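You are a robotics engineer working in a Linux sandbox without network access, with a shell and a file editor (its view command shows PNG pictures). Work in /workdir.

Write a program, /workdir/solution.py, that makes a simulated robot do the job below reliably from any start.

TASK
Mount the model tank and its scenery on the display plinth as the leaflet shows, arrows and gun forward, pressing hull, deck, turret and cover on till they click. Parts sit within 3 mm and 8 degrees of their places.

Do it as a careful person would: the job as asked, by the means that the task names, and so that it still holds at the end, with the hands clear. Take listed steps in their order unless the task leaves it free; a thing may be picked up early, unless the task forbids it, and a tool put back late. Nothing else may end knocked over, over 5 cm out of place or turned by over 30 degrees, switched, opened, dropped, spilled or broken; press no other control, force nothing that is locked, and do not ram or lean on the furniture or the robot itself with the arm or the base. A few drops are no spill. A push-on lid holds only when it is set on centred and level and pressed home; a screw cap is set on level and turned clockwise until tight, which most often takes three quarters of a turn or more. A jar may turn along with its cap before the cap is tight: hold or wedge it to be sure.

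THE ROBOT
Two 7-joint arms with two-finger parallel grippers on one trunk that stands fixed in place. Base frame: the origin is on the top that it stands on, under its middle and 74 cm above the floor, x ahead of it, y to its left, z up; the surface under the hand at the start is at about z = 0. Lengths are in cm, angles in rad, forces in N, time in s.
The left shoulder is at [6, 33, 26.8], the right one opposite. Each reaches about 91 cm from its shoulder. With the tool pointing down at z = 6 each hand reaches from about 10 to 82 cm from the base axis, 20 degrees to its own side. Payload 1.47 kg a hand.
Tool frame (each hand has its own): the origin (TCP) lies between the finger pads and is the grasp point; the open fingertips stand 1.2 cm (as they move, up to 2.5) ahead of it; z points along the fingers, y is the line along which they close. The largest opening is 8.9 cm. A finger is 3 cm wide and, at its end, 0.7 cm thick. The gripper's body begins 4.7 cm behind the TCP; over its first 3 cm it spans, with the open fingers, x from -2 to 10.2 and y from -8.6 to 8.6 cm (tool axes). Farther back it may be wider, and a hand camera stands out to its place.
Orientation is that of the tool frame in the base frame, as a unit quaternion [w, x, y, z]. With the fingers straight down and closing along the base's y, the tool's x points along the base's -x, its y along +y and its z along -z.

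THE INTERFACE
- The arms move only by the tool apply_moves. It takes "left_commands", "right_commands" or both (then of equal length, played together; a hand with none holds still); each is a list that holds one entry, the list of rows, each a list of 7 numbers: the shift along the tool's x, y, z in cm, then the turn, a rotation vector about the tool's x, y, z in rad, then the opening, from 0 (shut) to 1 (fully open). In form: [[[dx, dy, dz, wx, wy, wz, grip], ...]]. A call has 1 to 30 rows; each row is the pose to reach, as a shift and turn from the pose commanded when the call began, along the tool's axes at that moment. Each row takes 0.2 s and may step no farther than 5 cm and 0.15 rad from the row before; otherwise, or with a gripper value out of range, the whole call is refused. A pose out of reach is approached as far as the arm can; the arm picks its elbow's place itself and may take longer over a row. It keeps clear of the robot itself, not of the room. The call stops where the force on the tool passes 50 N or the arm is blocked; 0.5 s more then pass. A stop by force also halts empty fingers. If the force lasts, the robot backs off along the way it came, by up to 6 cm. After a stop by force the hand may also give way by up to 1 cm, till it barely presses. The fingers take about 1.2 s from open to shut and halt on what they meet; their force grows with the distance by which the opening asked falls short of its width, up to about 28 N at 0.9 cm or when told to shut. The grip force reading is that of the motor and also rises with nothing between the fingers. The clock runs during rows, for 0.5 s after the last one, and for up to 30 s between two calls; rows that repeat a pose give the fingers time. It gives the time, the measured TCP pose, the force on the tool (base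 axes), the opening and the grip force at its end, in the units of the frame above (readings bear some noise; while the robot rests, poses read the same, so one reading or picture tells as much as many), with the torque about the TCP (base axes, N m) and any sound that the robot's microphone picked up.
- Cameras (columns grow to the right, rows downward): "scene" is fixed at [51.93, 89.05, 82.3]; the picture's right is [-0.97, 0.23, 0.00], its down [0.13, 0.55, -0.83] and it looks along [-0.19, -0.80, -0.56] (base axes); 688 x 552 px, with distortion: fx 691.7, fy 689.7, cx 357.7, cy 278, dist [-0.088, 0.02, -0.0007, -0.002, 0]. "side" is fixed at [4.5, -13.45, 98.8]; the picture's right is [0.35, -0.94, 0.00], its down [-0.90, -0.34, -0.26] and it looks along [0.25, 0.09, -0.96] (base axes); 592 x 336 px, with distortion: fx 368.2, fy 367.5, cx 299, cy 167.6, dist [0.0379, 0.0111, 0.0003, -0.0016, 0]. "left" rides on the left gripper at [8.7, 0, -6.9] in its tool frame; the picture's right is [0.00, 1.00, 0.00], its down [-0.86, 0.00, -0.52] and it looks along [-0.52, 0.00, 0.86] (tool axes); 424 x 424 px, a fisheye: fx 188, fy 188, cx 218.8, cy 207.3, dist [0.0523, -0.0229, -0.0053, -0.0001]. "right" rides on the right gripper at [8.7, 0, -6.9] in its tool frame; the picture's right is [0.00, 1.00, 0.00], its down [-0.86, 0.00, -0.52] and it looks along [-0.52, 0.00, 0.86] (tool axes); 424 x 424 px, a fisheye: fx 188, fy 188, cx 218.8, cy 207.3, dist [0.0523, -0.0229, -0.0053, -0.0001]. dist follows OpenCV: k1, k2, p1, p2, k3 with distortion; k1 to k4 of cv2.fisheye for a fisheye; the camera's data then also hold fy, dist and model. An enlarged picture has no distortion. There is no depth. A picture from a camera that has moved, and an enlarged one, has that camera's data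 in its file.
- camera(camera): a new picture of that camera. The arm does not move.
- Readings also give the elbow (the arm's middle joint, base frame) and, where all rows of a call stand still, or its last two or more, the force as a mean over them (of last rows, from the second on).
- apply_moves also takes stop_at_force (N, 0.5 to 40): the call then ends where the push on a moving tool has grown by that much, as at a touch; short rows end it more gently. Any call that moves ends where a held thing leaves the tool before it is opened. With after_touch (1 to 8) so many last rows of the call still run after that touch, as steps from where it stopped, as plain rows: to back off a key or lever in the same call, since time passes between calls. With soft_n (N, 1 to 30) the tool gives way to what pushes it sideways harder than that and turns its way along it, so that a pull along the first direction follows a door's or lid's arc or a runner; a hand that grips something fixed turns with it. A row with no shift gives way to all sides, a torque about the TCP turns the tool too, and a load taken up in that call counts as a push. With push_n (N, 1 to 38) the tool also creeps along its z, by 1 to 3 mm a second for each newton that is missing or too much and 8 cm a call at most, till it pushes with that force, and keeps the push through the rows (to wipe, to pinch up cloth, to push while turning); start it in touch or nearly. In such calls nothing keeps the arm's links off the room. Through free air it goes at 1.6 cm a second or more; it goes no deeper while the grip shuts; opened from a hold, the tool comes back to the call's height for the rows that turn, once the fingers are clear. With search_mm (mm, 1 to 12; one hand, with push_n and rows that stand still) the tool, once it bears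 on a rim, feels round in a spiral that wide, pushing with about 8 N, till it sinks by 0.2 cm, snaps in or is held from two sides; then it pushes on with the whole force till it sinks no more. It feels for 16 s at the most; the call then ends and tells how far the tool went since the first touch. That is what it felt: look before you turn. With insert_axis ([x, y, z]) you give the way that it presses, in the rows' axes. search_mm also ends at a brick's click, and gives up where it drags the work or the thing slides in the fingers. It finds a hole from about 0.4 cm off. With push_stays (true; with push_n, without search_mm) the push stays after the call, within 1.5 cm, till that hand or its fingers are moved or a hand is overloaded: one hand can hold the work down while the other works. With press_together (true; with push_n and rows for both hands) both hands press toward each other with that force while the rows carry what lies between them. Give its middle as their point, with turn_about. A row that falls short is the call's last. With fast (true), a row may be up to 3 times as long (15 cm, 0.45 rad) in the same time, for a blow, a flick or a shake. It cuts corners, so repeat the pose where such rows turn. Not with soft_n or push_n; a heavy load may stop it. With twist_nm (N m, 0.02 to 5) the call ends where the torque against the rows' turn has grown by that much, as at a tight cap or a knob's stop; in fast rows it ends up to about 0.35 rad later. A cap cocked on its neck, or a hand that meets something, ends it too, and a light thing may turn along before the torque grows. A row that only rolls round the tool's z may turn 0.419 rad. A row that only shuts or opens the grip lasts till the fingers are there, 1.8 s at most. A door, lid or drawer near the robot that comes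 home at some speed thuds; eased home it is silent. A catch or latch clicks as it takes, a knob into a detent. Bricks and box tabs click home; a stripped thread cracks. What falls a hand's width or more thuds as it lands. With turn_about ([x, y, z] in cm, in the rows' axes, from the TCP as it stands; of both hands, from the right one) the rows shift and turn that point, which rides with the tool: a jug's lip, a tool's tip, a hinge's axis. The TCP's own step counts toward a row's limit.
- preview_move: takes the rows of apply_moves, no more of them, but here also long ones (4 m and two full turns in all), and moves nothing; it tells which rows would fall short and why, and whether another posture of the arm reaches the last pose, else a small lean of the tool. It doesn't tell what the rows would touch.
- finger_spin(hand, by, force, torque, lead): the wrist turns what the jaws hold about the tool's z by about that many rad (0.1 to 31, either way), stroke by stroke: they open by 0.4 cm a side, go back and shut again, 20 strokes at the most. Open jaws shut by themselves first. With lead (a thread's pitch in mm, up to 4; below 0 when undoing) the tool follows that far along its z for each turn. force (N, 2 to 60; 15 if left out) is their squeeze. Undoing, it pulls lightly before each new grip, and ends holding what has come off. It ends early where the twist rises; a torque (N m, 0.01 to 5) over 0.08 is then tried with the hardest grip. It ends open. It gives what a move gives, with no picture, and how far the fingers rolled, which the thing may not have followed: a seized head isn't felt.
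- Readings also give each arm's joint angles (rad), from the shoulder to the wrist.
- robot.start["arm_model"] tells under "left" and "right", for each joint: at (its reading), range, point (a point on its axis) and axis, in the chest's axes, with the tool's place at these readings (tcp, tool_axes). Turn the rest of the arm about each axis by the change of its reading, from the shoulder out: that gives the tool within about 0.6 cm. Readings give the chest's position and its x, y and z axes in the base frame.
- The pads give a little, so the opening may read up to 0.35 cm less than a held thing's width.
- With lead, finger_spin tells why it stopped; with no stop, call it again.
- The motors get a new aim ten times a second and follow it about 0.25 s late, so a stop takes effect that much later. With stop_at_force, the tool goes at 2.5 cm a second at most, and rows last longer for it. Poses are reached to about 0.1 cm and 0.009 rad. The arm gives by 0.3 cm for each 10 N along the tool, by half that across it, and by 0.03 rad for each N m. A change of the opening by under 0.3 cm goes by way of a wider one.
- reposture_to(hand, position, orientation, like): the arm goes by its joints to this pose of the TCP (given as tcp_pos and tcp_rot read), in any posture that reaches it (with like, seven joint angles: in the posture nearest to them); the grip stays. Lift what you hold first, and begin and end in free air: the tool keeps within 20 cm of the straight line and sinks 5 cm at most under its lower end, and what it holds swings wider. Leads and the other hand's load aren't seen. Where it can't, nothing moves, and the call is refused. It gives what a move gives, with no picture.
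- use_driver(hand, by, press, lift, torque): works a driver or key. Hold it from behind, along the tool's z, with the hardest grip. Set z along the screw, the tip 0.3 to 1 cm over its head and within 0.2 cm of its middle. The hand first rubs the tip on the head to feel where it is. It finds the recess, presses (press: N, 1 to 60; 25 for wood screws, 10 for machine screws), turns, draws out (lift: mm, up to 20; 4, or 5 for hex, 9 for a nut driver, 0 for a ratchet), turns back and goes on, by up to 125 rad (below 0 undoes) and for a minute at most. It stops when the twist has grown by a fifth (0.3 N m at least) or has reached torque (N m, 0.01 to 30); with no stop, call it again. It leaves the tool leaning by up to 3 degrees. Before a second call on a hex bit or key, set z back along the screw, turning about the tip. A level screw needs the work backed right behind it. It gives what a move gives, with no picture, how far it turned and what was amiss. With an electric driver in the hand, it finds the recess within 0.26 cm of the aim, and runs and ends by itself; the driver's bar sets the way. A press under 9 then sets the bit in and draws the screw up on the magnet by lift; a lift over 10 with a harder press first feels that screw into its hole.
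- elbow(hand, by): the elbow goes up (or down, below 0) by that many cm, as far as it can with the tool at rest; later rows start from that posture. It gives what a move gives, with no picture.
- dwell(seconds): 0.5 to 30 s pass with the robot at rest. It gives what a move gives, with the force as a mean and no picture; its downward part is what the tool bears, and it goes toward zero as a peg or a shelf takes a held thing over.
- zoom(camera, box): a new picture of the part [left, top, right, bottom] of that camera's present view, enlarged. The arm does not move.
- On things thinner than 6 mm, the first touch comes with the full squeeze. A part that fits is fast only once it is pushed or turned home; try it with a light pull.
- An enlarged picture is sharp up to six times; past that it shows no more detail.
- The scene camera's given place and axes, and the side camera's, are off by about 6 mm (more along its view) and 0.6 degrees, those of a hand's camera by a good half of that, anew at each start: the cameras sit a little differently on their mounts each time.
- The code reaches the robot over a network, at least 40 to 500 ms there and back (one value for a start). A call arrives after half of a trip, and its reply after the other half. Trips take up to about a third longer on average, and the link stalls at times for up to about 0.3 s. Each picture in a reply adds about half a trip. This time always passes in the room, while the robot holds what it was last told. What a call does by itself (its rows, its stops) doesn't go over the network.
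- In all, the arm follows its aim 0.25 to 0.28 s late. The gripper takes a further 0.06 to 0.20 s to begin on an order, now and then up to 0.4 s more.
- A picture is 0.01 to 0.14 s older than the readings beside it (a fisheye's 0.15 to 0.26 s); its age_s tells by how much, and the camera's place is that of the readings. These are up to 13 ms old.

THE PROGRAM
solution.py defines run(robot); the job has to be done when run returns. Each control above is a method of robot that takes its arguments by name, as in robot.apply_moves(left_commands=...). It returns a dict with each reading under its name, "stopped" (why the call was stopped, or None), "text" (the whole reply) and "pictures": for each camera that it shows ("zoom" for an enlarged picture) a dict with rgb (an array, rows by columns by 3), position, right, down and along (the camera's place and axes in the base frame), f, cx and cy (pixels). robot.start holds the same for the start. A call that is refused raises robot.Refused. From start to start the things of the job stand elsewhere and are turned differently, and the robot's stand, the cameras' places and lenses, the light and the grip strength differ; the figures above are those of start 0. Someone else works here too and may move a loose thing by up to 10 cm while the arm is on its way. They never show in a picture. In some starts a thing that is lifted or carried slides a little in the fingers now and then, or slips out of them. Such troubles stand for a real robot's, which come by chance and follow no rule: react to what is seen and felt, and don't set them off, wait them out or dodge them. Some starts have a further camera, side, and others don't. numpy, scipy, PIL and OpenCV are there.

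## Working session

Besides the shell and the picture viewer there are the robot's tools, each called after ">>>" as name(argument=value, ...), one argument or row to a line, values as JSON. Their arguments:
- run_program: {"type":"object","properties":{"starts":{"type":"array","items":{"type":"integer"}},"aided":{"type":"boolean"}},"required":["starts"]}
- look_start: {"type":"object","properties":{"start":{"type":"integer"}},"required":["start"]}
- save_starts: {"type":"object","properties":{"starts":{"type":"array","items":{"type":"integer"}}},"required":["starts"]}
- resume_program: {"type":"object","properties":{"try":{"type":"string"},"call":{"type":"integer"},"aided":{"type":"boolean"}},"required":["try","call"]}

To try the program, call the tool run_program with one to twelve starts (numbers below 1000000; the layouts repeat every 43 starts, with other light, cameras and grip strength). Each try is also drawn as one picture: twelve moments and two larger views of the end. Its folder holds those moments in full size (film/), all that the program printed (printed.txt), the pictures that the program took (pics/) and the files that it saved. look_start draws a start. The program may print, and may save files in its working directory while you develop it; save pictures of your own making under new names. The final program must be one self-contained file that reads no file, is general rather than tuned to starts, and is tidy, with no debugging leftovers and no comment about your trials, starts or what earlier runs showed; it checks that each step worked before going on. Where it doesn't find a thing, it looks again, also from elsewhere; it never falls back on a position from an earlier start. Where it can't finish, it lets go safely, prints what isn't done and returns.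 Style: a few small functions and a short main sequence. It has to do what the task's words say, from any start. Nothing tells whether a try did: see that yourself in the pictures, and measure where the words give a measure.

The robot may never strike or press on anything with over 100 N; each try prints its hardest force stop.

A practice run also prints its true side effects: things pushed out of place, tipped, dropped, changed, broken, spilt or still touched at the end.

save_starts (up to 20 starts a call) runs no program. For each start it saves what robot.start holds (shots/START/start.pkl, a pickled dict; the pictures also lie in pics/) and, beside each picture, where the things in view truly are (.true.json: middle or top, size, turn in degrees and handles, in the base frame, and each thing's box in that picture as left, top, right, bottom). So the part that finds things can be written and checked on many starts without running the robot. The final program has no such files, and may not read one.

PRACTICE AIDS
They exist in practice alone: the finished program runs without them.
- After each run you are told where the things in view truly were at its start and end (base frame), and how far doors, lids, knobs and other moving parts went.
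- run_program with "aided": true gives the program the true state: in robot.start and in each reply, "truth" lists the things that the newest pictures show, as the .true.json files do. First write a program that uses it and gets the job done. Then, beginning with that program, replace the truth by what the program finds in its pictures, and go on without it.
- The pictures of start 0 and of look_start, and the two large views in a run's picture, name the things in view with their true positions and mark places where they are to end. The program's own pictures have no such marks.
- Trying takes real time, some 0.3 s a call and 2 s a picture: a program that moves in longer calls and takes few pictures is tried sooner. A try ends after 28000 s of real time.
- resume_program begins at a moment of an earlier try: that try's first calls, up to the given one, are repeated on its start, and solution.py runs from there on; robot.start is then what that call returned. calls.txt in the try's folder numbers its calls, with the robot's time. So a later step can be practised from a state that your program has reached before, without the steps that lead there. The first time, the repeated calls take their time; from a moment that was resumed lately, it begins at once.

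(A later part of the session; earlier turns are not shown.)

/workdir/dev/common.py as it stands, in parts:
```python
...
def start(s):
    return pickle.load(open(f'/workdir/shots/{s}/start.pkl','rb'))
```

View /workdir/dev/lay1.png

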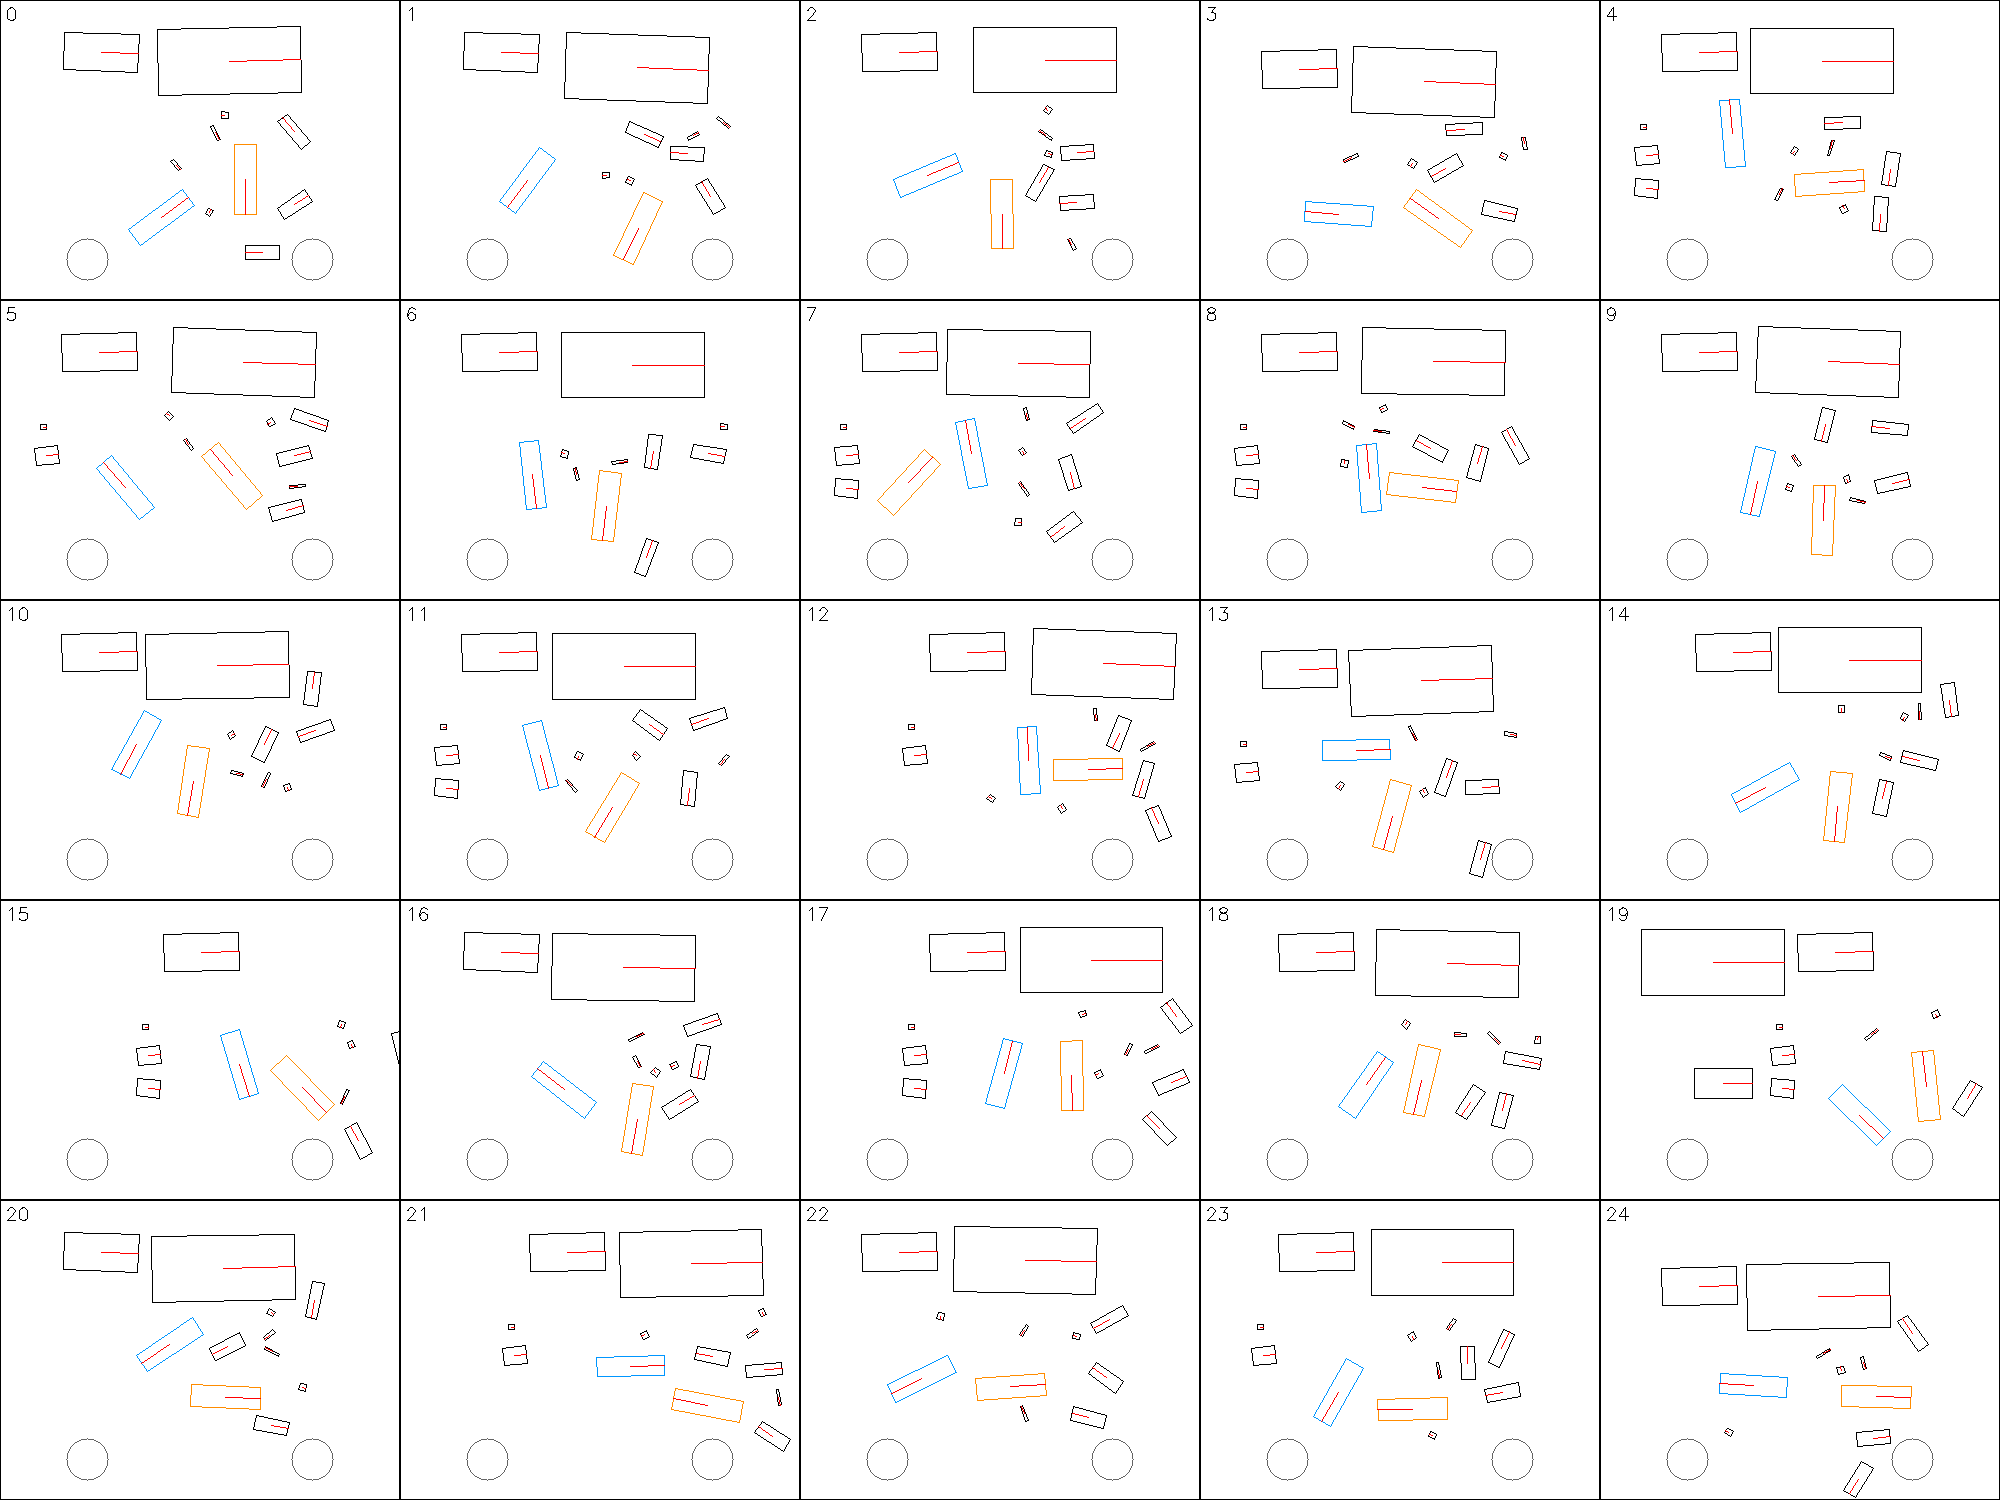

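View /workdir/dev/lay2.png

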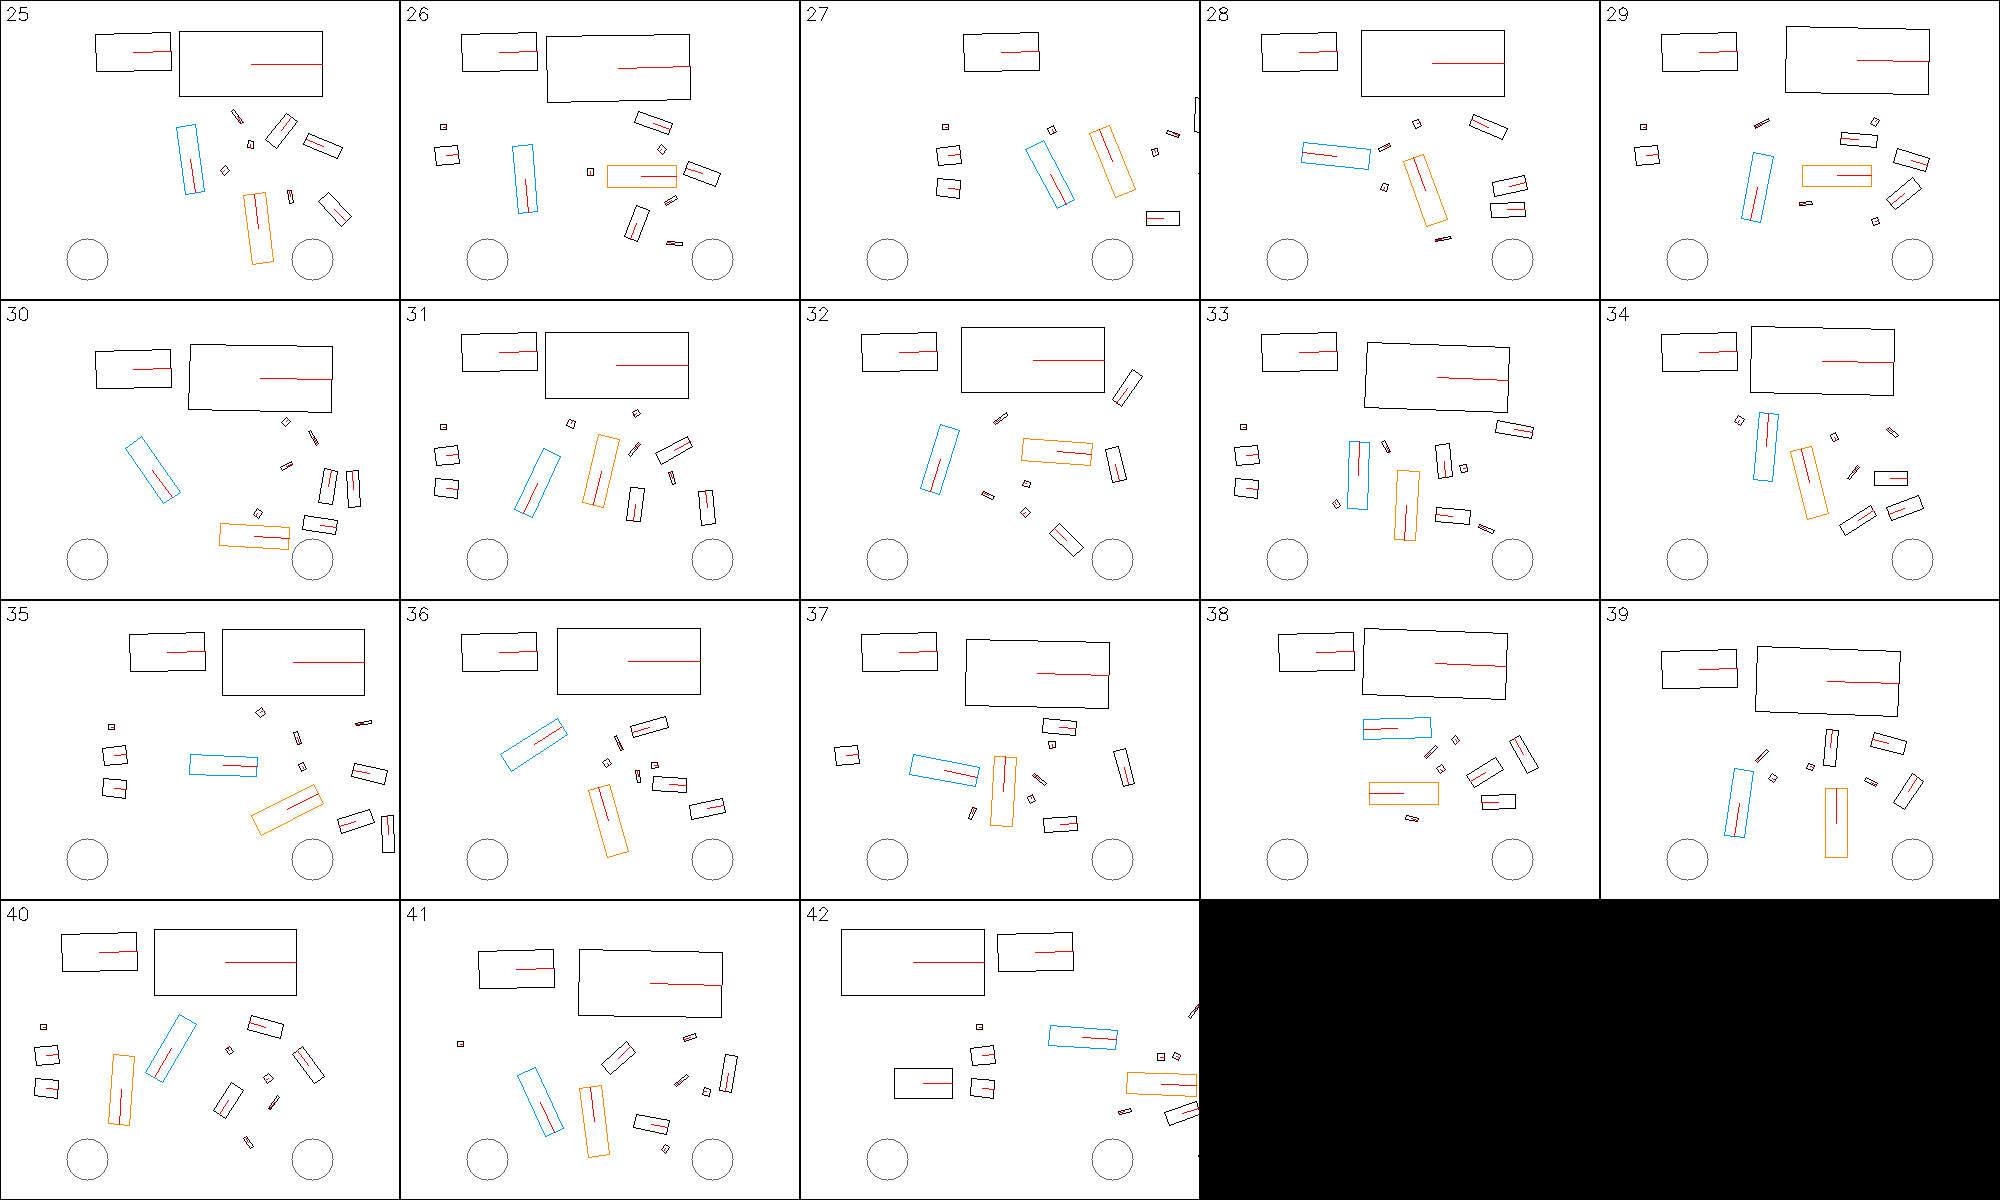

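```bash
cd /workdir; cat > dev/motion.py <<'EOF'
import numpy as np, cv2, pickle
from scipy.spatial.transform import Rotation as Rot
def rot(q): return Rot.from_quat([q[1],q[2],q[3],q[0]])
def down(yaw): return Rot.from_euler('z',yaw)*rot([0,0,1,0])
class Arm:
    def __init__(s,robot,side):
        s.r=robot; s.side=side; s.last=robot.start
        s.p=np.array(robot.start[side+'_tcp_pos']); s.R=rot(robot.start[side+'_tcp_rot']); s.g=1.0
    def go(s,p=None,R=None,g=None,step=4.5,hold=0,**kw):
        p=s.p if p is None else np.array(p,float); R=s.R if R is None else R
        if g is not None: s.g=g
        d=s.R.inv().apply(p-s.p); w=(s.R.inv()*R).as_rotvec()
        n=int(max(1,np.ceil(np.linalg.norm(d)/step),np.ceil(np.linalg.norm(w)/0.14)))
        rows=[[*(d*min(1,i/n)),*(w*min(1,i/n)),s.g] for i in range(1,n+1+hold)]
        rows=[[float(x) for x in r] for r in rows]
        s.last=s.r.apply_moves(**{s.side+'_commands':[rows]},**kw)
        s.p,s.R=p,R
        return s.last
EOF
(cat dev/motion.py; cat <<'EOF'
def run(robot):
    L=Arm(robot,'left'); R=Arm(robot,'right')
    o=L.go([30,40,35]); print(o['text'], list(o), list(o['pictures']))
    o=R.go([25,-55,35]); print(o['text'])
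    o=robot.camera(camera='side'); print(o['text'])
    o=robot.zoom(camera='side',box=[270,0,470,120]); print(o['text'], {k:(v if k!='rgb' else v.shape) for k,v in o['pictures']['zoom'].items()})
    o=robot.zoom(camera='scene',box=[90,190,240,460])
    o=robot.zoom(camera='side',box=[290,135,370,225])
    o=R.go([48,-8.6,27]); print(o['text'])
    o=robot.zoom(camera='right',box=[80,130,350,350]); print(o['text'], {k:(v if k!='rgb' else v.shape) for k,v in o['pictures']['zoom'].items()})
    o=R.go([45,-8.6,27],down(0)*Rot.from_euler('y',-0.5)); print(o['text'])
    o=robot.zoom(camera='right',box=[80,80,350,300])
    for b in ([100,100,230,200],[210,100,340,200],[100,180,230,280],[210,180,340,280]):
        o=robot.zoom(camera='right',box=b)
EOF
) > solution.py
```

```text
(no output)
```

>>> run_program(
  starts=[0],
  aided=true,
)

```text
start 0: the program ran to its end; ended at 13 s after 14 calls; force stops 0; side effects: none; picture: runs/005_start0/film.png
truly, at the start (base frame, cm): display plinth middle [29.6, -13.4, 1.2], turned -180.0 degrees; miniature brick wall middle [33.8, 7.0, 1.2], turned -139.0 degrees; name plate middle [43.3, -4.6, 1.0], turned -153.0 degrees; miniature fir tree middle [48.4, -7.3, 2.1], turned 88.0 degrees; miniature oil drums middle [19.9, -2.7, 0.9], turned -32.0 degrees; tracked lower hull middle [8.2, -18.5, 0.9], turned 90.0 degrees; model deck middle [22.1, -27.9, 0.5], turned -56.0 degrees; model turret middle [43.6, -27.7, 0.7], turned 40.0 degrees; clear display cover middle [18.4, 11.4, 2.9], turned -53.0 degrees; display case leaflet middle [64.4, -8.6, 13.3], turned -89.0 degrees; toy tank carton middle [67.0, 29.1, 15.0], turned -92.0 degrees
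truly, at the end (base frame, cm): display plinth middle [29.6, -13.4, 1.2], turned -180.0 degrees; miniature brick wall middle [33.8, 7.0, 1.2], turned -139.0 degrees; name plate middle [43.3, -4.6, 1.0], turned -153.0 degrees; miniature fir tree middle [48.4, -7.3, 2.1], turned 88.0 degrees; miniature oil drums middle [19.9, -2.7, 0.9], turned -32.0 degrees; tracked lower hull middle [8.2, -18.5, 0.9], turned 90.0 degrees; model deck middle [22.1, -27.9, 0.5], turned -56.0 degrees; model turret middle [43.6, -27.7, 0.7], turned 40.0 degrees; clear display cover middle [18.4, 11.4, 2.9], turned -53.0 degrees; display case leaflet middle [64.4, -8.6, 13.3], turned -89.0 degrees; toy turret middle [27.0, 45.1, 1.0], turned -95.0 degrees; turret roof middle [36.6, 45.1, 0.8], turned -84.0 degrees; commander figure middle [45.0, 46.0, 1.7], turned -90.0 degrees; toy tank chassis middle [28.5, 62.5, 3.0], turned -90.0 degrees; toy tank carton middle [67.0, 29.1, 15.0], turned -92.0 degrees
 [0.0, 0.0, 1.0, 0.0]
right_force: [0.7, 0.2, 0.3]
right_torque: [0.01, 0.02, -0.03]
right_width: 8.87
right_finger_force: 0.0
right_joint angles: [-1.084, -0.644, 0.154, 2.248, 0.093, 1.531, 2.176]
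right_elbow: [0.73, -21.1, 53.61]
right joints allow a turn about the tool's z of: [2.094, -6.283]
chest position: [-0.0, -0.0, 26.8]
chest axes: [[1.0, 0.0, 0.0], [0.0, 1.0, 0.0], [0.0, 0.0, 1.0]]
taken
2.81 times; it has an f, cx and cy of its own {'position': array([  4.5 , -13.45,  98.8 ]), 'right': array([ 0.3476, -0.9376,  0.    ]), 'down': array([-0.9043, -0.3353, -0.2641]), 'along': array([ 0.2476,  0.0918, -0.9645]), 'f': 1033.6, 'cx': 98.2, 'cy': 467.5, 'age_s': 0.035, 'rgb': (335, 592, 3)}
time_s: 10.2
left_tcp_pos: [30.04, 39.92, 35.06]
left_tcp_rot: [0.0, 0.0, 1.0, 0.0]
left_force: [0.3, 0.5, -0.4]
left_torque: [0.0, -0.01, 0.03]
left_width: 8.89
left_finger_force: 0.0
left_joint angles: [0.656, -0.967, -0.504, 2.299, -0.414, 1.733, -2.861]
left_elbow: [-9.4, 47.9, 47.2]
right_tcp_pos: [48.0, -8.65, 27.05]
right_tcp_rot: [0.0, 0.0, 1.0, 0.001]
right_force: [0.0, 0.1, -0.5]
right_torque: [-0.01, 0.05, -0.02]
right_width: 8.87
right_finger_force: 0.0
right_joint angles: [-1.339, -0.895, 1.342, 1.817, 0.866, 1.59, 3.04]
right_elbow: [5.74, -10.09, 45.83]
right joints allow a turn about the tool's z of: [0.175, -6.283]
chest position: [-0.0, -0.0, 26.8]
chest axes: [[1.0, 0.0, 0.0], [0.0, 1.0, 0.0], [0.0, 0.0, 1.0]]
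1.00 times; it has an f, cx and cy of its own {'position': array([39.29, -8.7 , 33.98]), 'right': array([-9.0e-04,  1.0e+00,  3.1e-03]), 'down': array([ 8.558e-01, -8.000e-04,  5.174e-01]), 'along': array([ 0.5174,  0.0031, -0.8558]), 'f': 188.9, 'cx': 221.6, 'cy': 147.6, 'age_s': 0.201, 'rgb': (424, 424, 3)}
time_s: 12.6
left_tcp_pos: [30.04, 39.92, 35.06]
left_tcp_rot: [0.0, 0.0, 1.0, 0.0]
left_force: [-0.3, 0.0, -0.3]
left_torque: [0.02, 0.0, 0.04]
left_width: 8.89
left_finger_force: 0.0
left_joint angles: [0.656, -0.967, -0.504, 2.299, -0.414, 1.733, -2.861]
left_elbow: [-9.4, 47.9, 47.2]
right_tcp_pos: [45.01, -8.58, 26.98]
right_tcp_rot: [0.247, -0.001, 0.969, 0.002]
right_force: [-0.8, 0.1, -1.0]
right_torque: [0.02, -0.02, 0.0]
right_width: 8.87
right_finger_force: 0.2
right_joint angles: [-0.85, -1.208, 1.133, 2.321, 1.08, 1.124, 3.002]
right_elbow: [-7.82, -10.16, 39.31]
right joints allow a turn about the tool's z of: [0.0, -6.283]
chest position: [-0.0, -0.0, 26.8]
chest axes: [[1.0, 0.0, 0.0], [0.0, 1.0, 0.0], [0.0, 0.0, 1.0]]
```

```bash
cd /workdir; ls -R runs/005_start0; cat runs/005_start0/calls.txt | cut -c1-300; head -40 runs/005_start0/printed.txt
```

```text
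runs/005_start0:
calls.txt
film
film.png
pics
printed.txt
solution.py

runs/005_start0/film:
00_0s.png
01_0s.png
02_6s.png
03_6s.png
04_6s.png
05_6s.png
06_13s.png
07_13s.png
08_13s.png
09_13s.png
10_13s.png
11_13s.png

runs/005_start0/pics:
000_left.json
000_left.png
000_right.json
000_right.png
000_scene.json
000_scene.png
000_side.json
000_side.png
004_side.json
004_side.png
005_zoom.json
005_zoom.png
006_zoom.json
006_zoom.png
007_zoom.json
007_zoom.png
009_zoom.json
009_zoom.png
012_zoom.json
012_zoom.png
013_zoom.json
013_zoom.png
014_zoom.json
014_zoom.png
015_zoom.json
015_zoom.png
016_zoom.json
016_zoom.png
1 3.0 s apply_moves
2 5.8 s apply_moves
3 5.9 s camera
4 6.0 s zoom
5 6.2 s zoom
6 6.4 s zoom
7 10.2 s apply_moves
8 10.3 s zoom
9 12.6 s apply_moves
10 12.7 s zoom
11 12.8 s zoom
12 13.0 s zoom
13 13.1 s zoom
14 13.3 s zoom
time_s: 3.0
left_tcp_pos: [30.04, 39.91, 35.06]
left_tcp_rot: [0.0, 0.0, 1.0, 0.0]
left_force: [0.3, -0.5, 0.5]
left_torque: [0.02, 0.0, 0.02]
left_width: 8.89
left_finger_force: 0.1
left_joint angles: [0.656, -0.967, -0.503, 2.299, -0.414, 1.733, -2.861]
left_elbow: [-9.4, 47.9, 47.2]
right_tcp_pos: [40.82, -34.45, 25.96]
right_tcp_rot: [0.0, 0.0, 1.0, 0.0]
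right_force: [0.0, 0.2, -0.4]
right_torque: [0.01, 0.02, 0.01]
right_width: 8.87
right_finger_force: 0.0
right_joint angles: [-0.941, -0.614, 0.733, 2.349, 0.412, 1.299, 2.719]
right_elbow: [0.54, -19.86, 52.86]
left joints allow a turn about the tool's z of: [1.396, -6.283]
chest position: [-0.0, -0.0, 26.8]
chest axes: [[1.0, 0.0, 0.0], [0.0, 1.0, 0.0], [0.0, 0.0, 1.0]] ['stopped', 'text', 'time_s', 'left_tcp_pos', 'left_tcp_rot', 'left_force', 'left_torque', 'left_width', 'left_finger_force', 'left_joint angles', 'left_elbow', 'right_tcp_pos', 'right_tcp_rot', 'right_force', 'right_torque', 'right_width', 'right_finger_force', 'right_joint angles', 'right_elbow', "left joints allow a turn about the tool's z of", 'chest position', 'chest axes', 'truth', 'pictures'] []
time_s: 5.8
left_tcp_pos: [30.04, 39.92, 35.06]
left_tcp_rot: [0.0, 0.0, 1.0, 0.0]
left_force: [-0.2, -0.1, 0.5]
left_torque: [-0.02, 0.02, 0.01]
left_width: 8.89
left_finger_force: 0.0
left_joint angles: [0.656, -0.967, -0.504, 2.299, -0.414, 1.733, -2.861]
left_elbow: [-9.4, 47.9, 47.2]
right_tcp_pos: [25.0, -54.96, 35.01]
right_tcp_rot: [0.0, 0.0, 1.0, 0.0]
right_force: [0.7, 0.2, 0.3]
right_torque: [0.01, 0.02, -0.03]
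right_width: 8.87
right_finger_force: 0.0
right_joint angles: [-1.084, -0.644, 0.154, 2.248, 0.093, 1.531, 2.176]
right_elbow: [0.73, -21.1, 53.61]
right joints allow a turn about the tool's z of: [2.094, -6.283]
chest position: [-0.0, -0.0, 26.8]
chest axes: [[1.0, 0.0, 0.0], [0.0, 1.0, 0.0], [0.0, 0.0, 1.0]]
```

View /workdir/runs/005_start0/film.png

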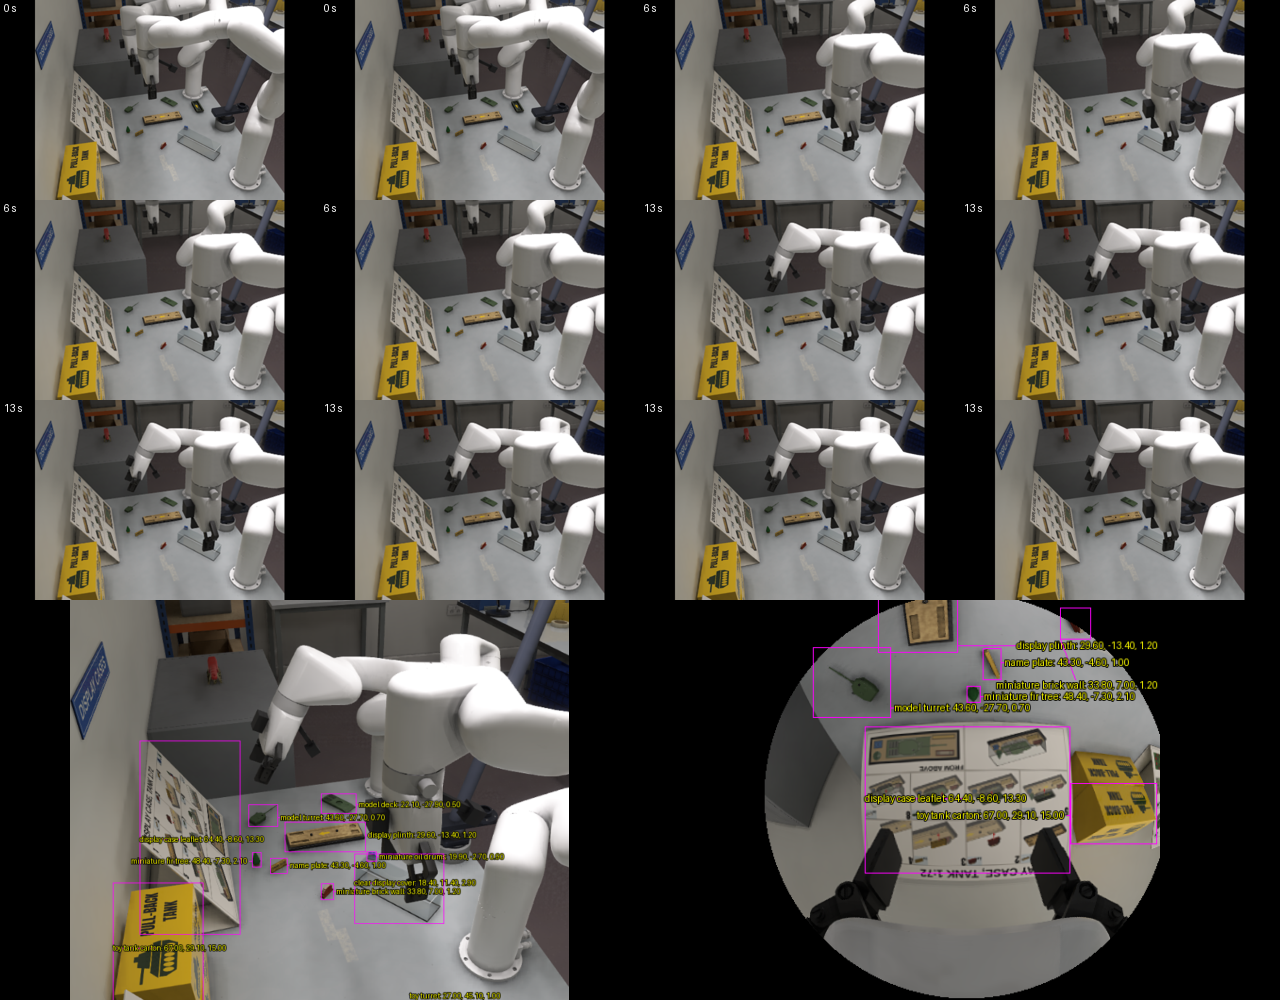

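```bash
cd /workdir; cat > dev/tile.py <<'EOF'
import sys,cv2,numpy as np
# usage: tile.py out cols scale rot180 files...
out,cols,sc,r=sys.argv[1],int(sys.argv[2]),float(sys.argv[3]),int(sys.argv[4])
ims=[]
for f in sys.argv[5:]:
    im=cv2.imread(f)
    if r: im=im[::-1,::-1].copy()
    im=cv2.resize(im,None,fx=sc,fy=sc,interpolation=cv2.INTER_CUBIC if sc>1 else cv2.INTER_AREA)
    cv2.putText(im,'/'.join(f.split('/')[-3:]).replace('pics/','')[-30:],(3,12),0,0.42,(0,255,255),1)
    ims.append(im)
h=max(i.shape[0] for i in ims); w=max(i.shape[1] for i in ims)
ims=[cv2.copyMakeBorder(i,0,h-i.shape[0],0,w-i.shape[1],0) for i in ims]
while len(ims)%cols: ims.append(np.zeros_like(ims[0]))
cv2.imwrite(out,np.vstack([np.hstack(ims[i:i+cols]) for i in range(0,len(ims),cols)]))
EOF
python3 dev/tile.py dev/t.png 3 1.5 1 runs/005_start0/pics/0{09,12,13,14,15,16}_zoom.png; python3 dev/tile.py dev/t2.png 2 1.4 0 runs/005_start0/pics/00{5,6,7}_zoom.png runs/005_start0/pics/004_side.png
```

```text
(no output)
```

View /workdir/dev/t.png

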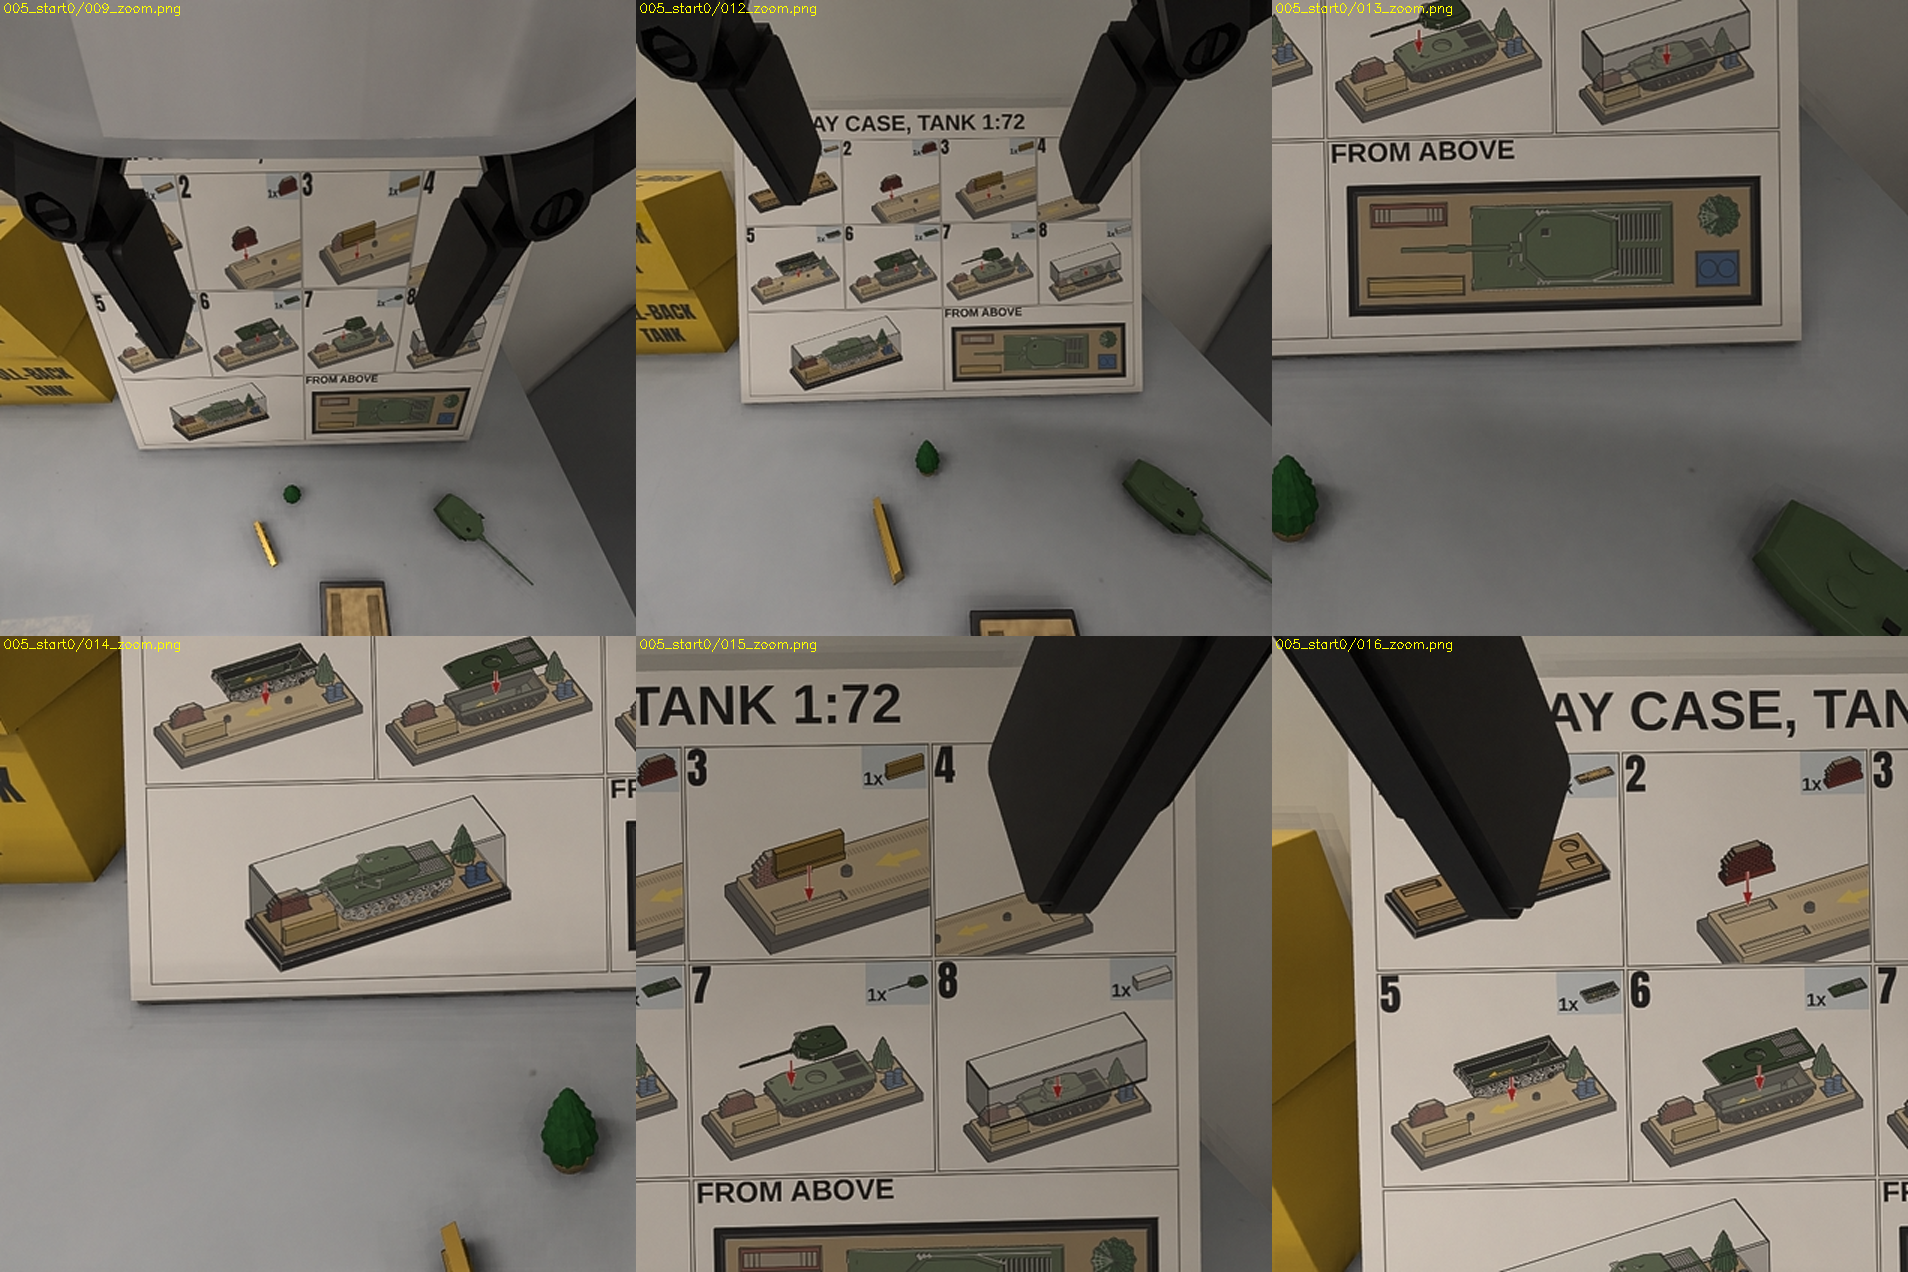

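View /workdir/dev/t2.png

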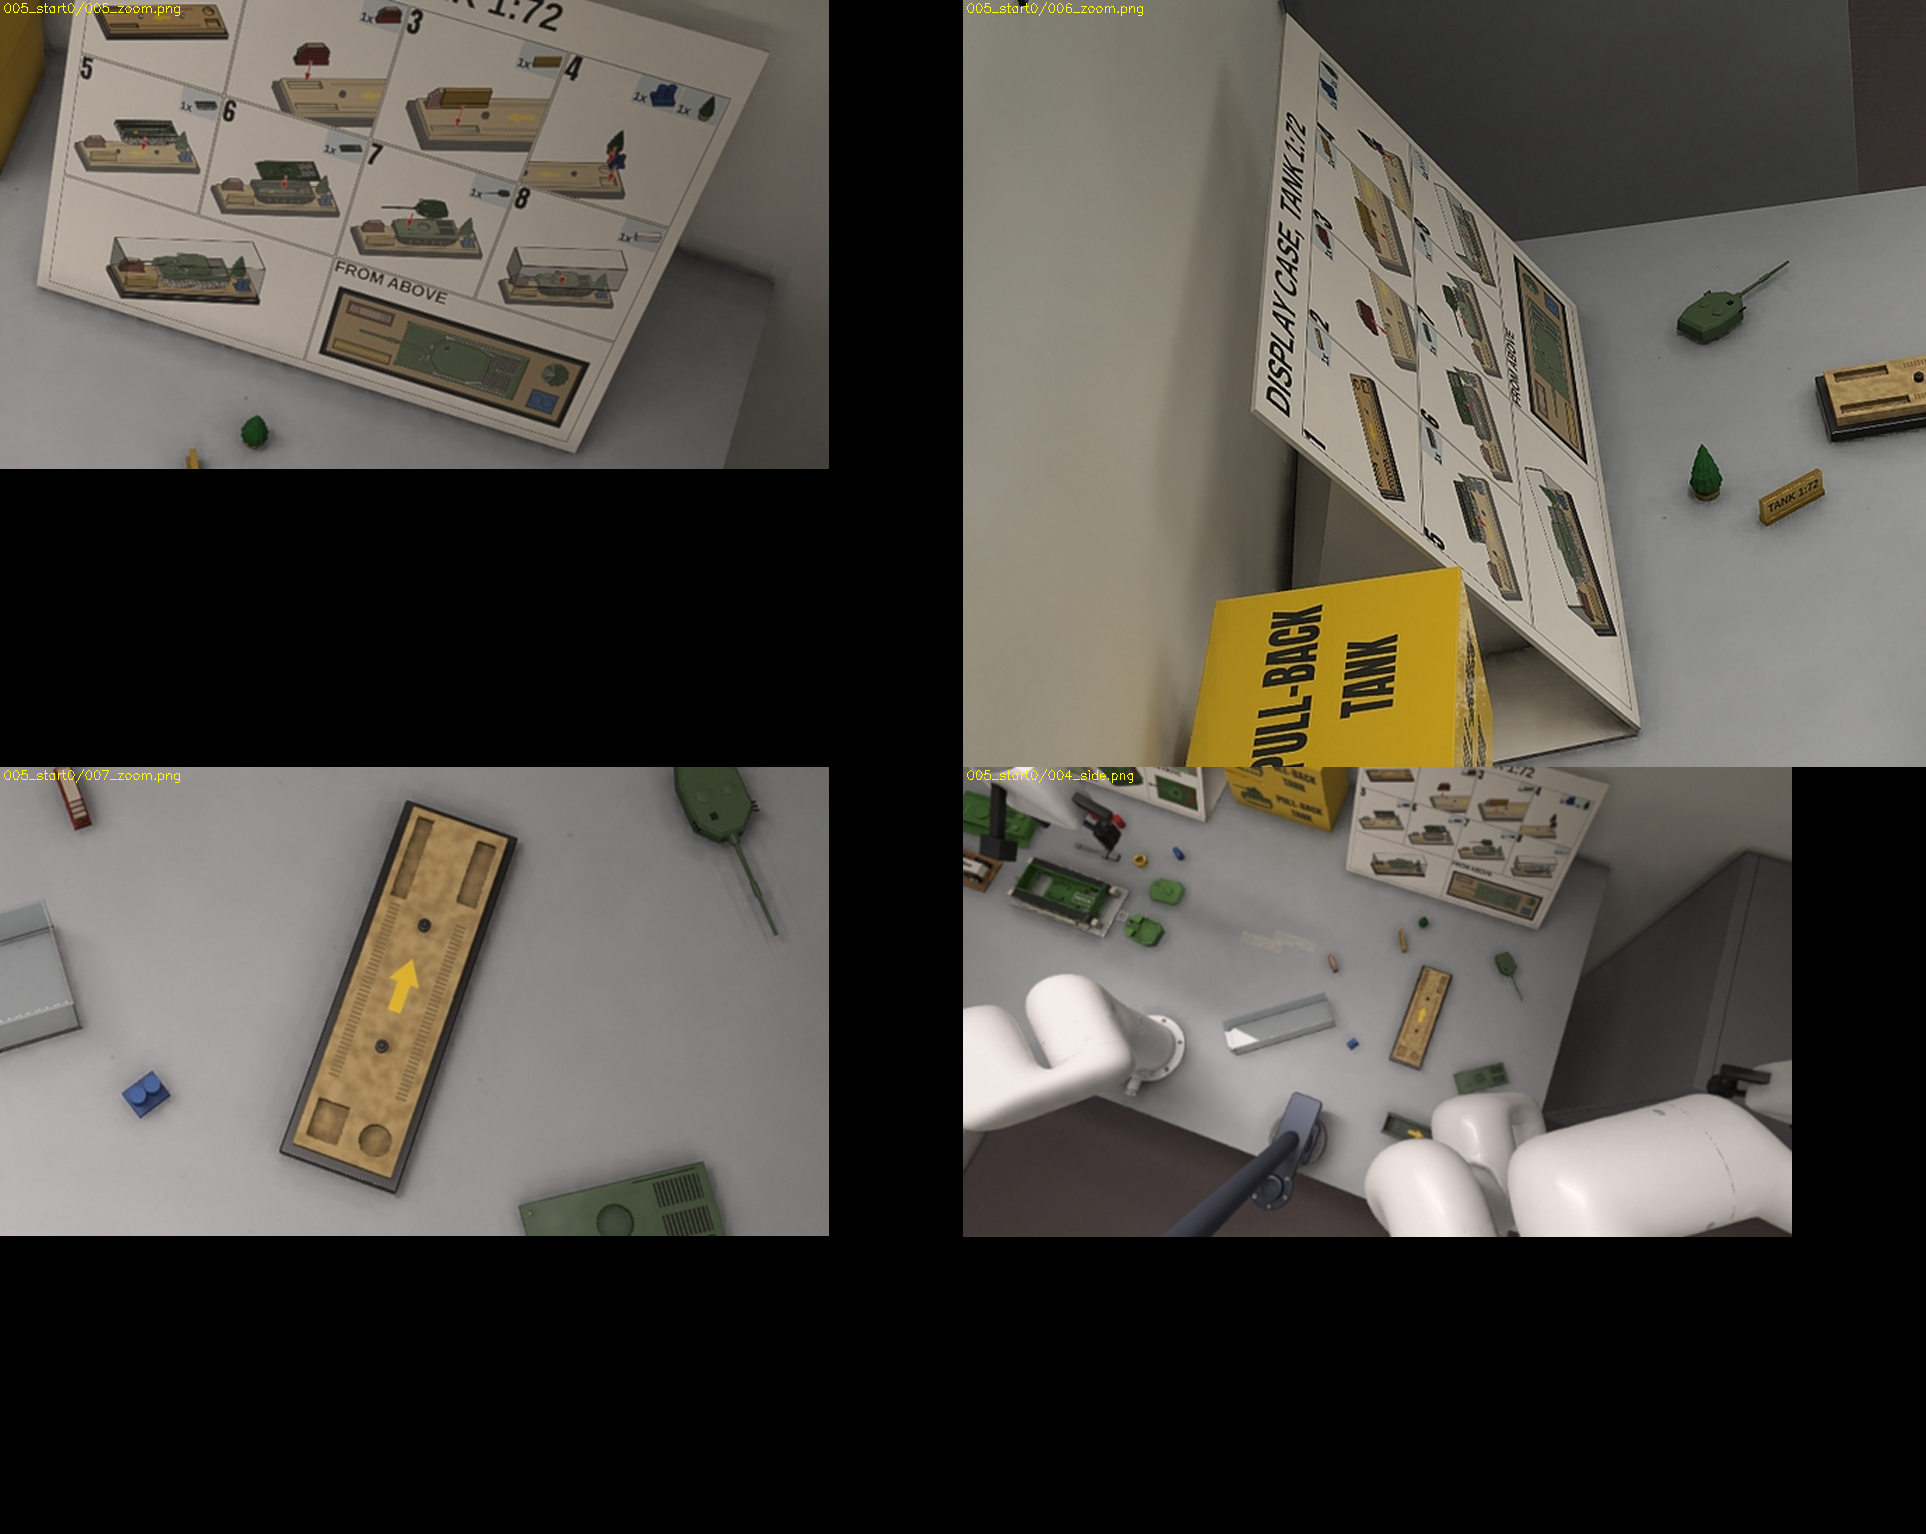

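```bash
cd /workdir; python3 dev/tile.py dev/t.png 4 0.84 0 $(for s in 1 2 3 4 7 12 13 14 15 17 19 21 24 27 30 33 35 39 40 42; do echo shots/$s/pics/000_side.png; done)
```

```text
(no output)
```

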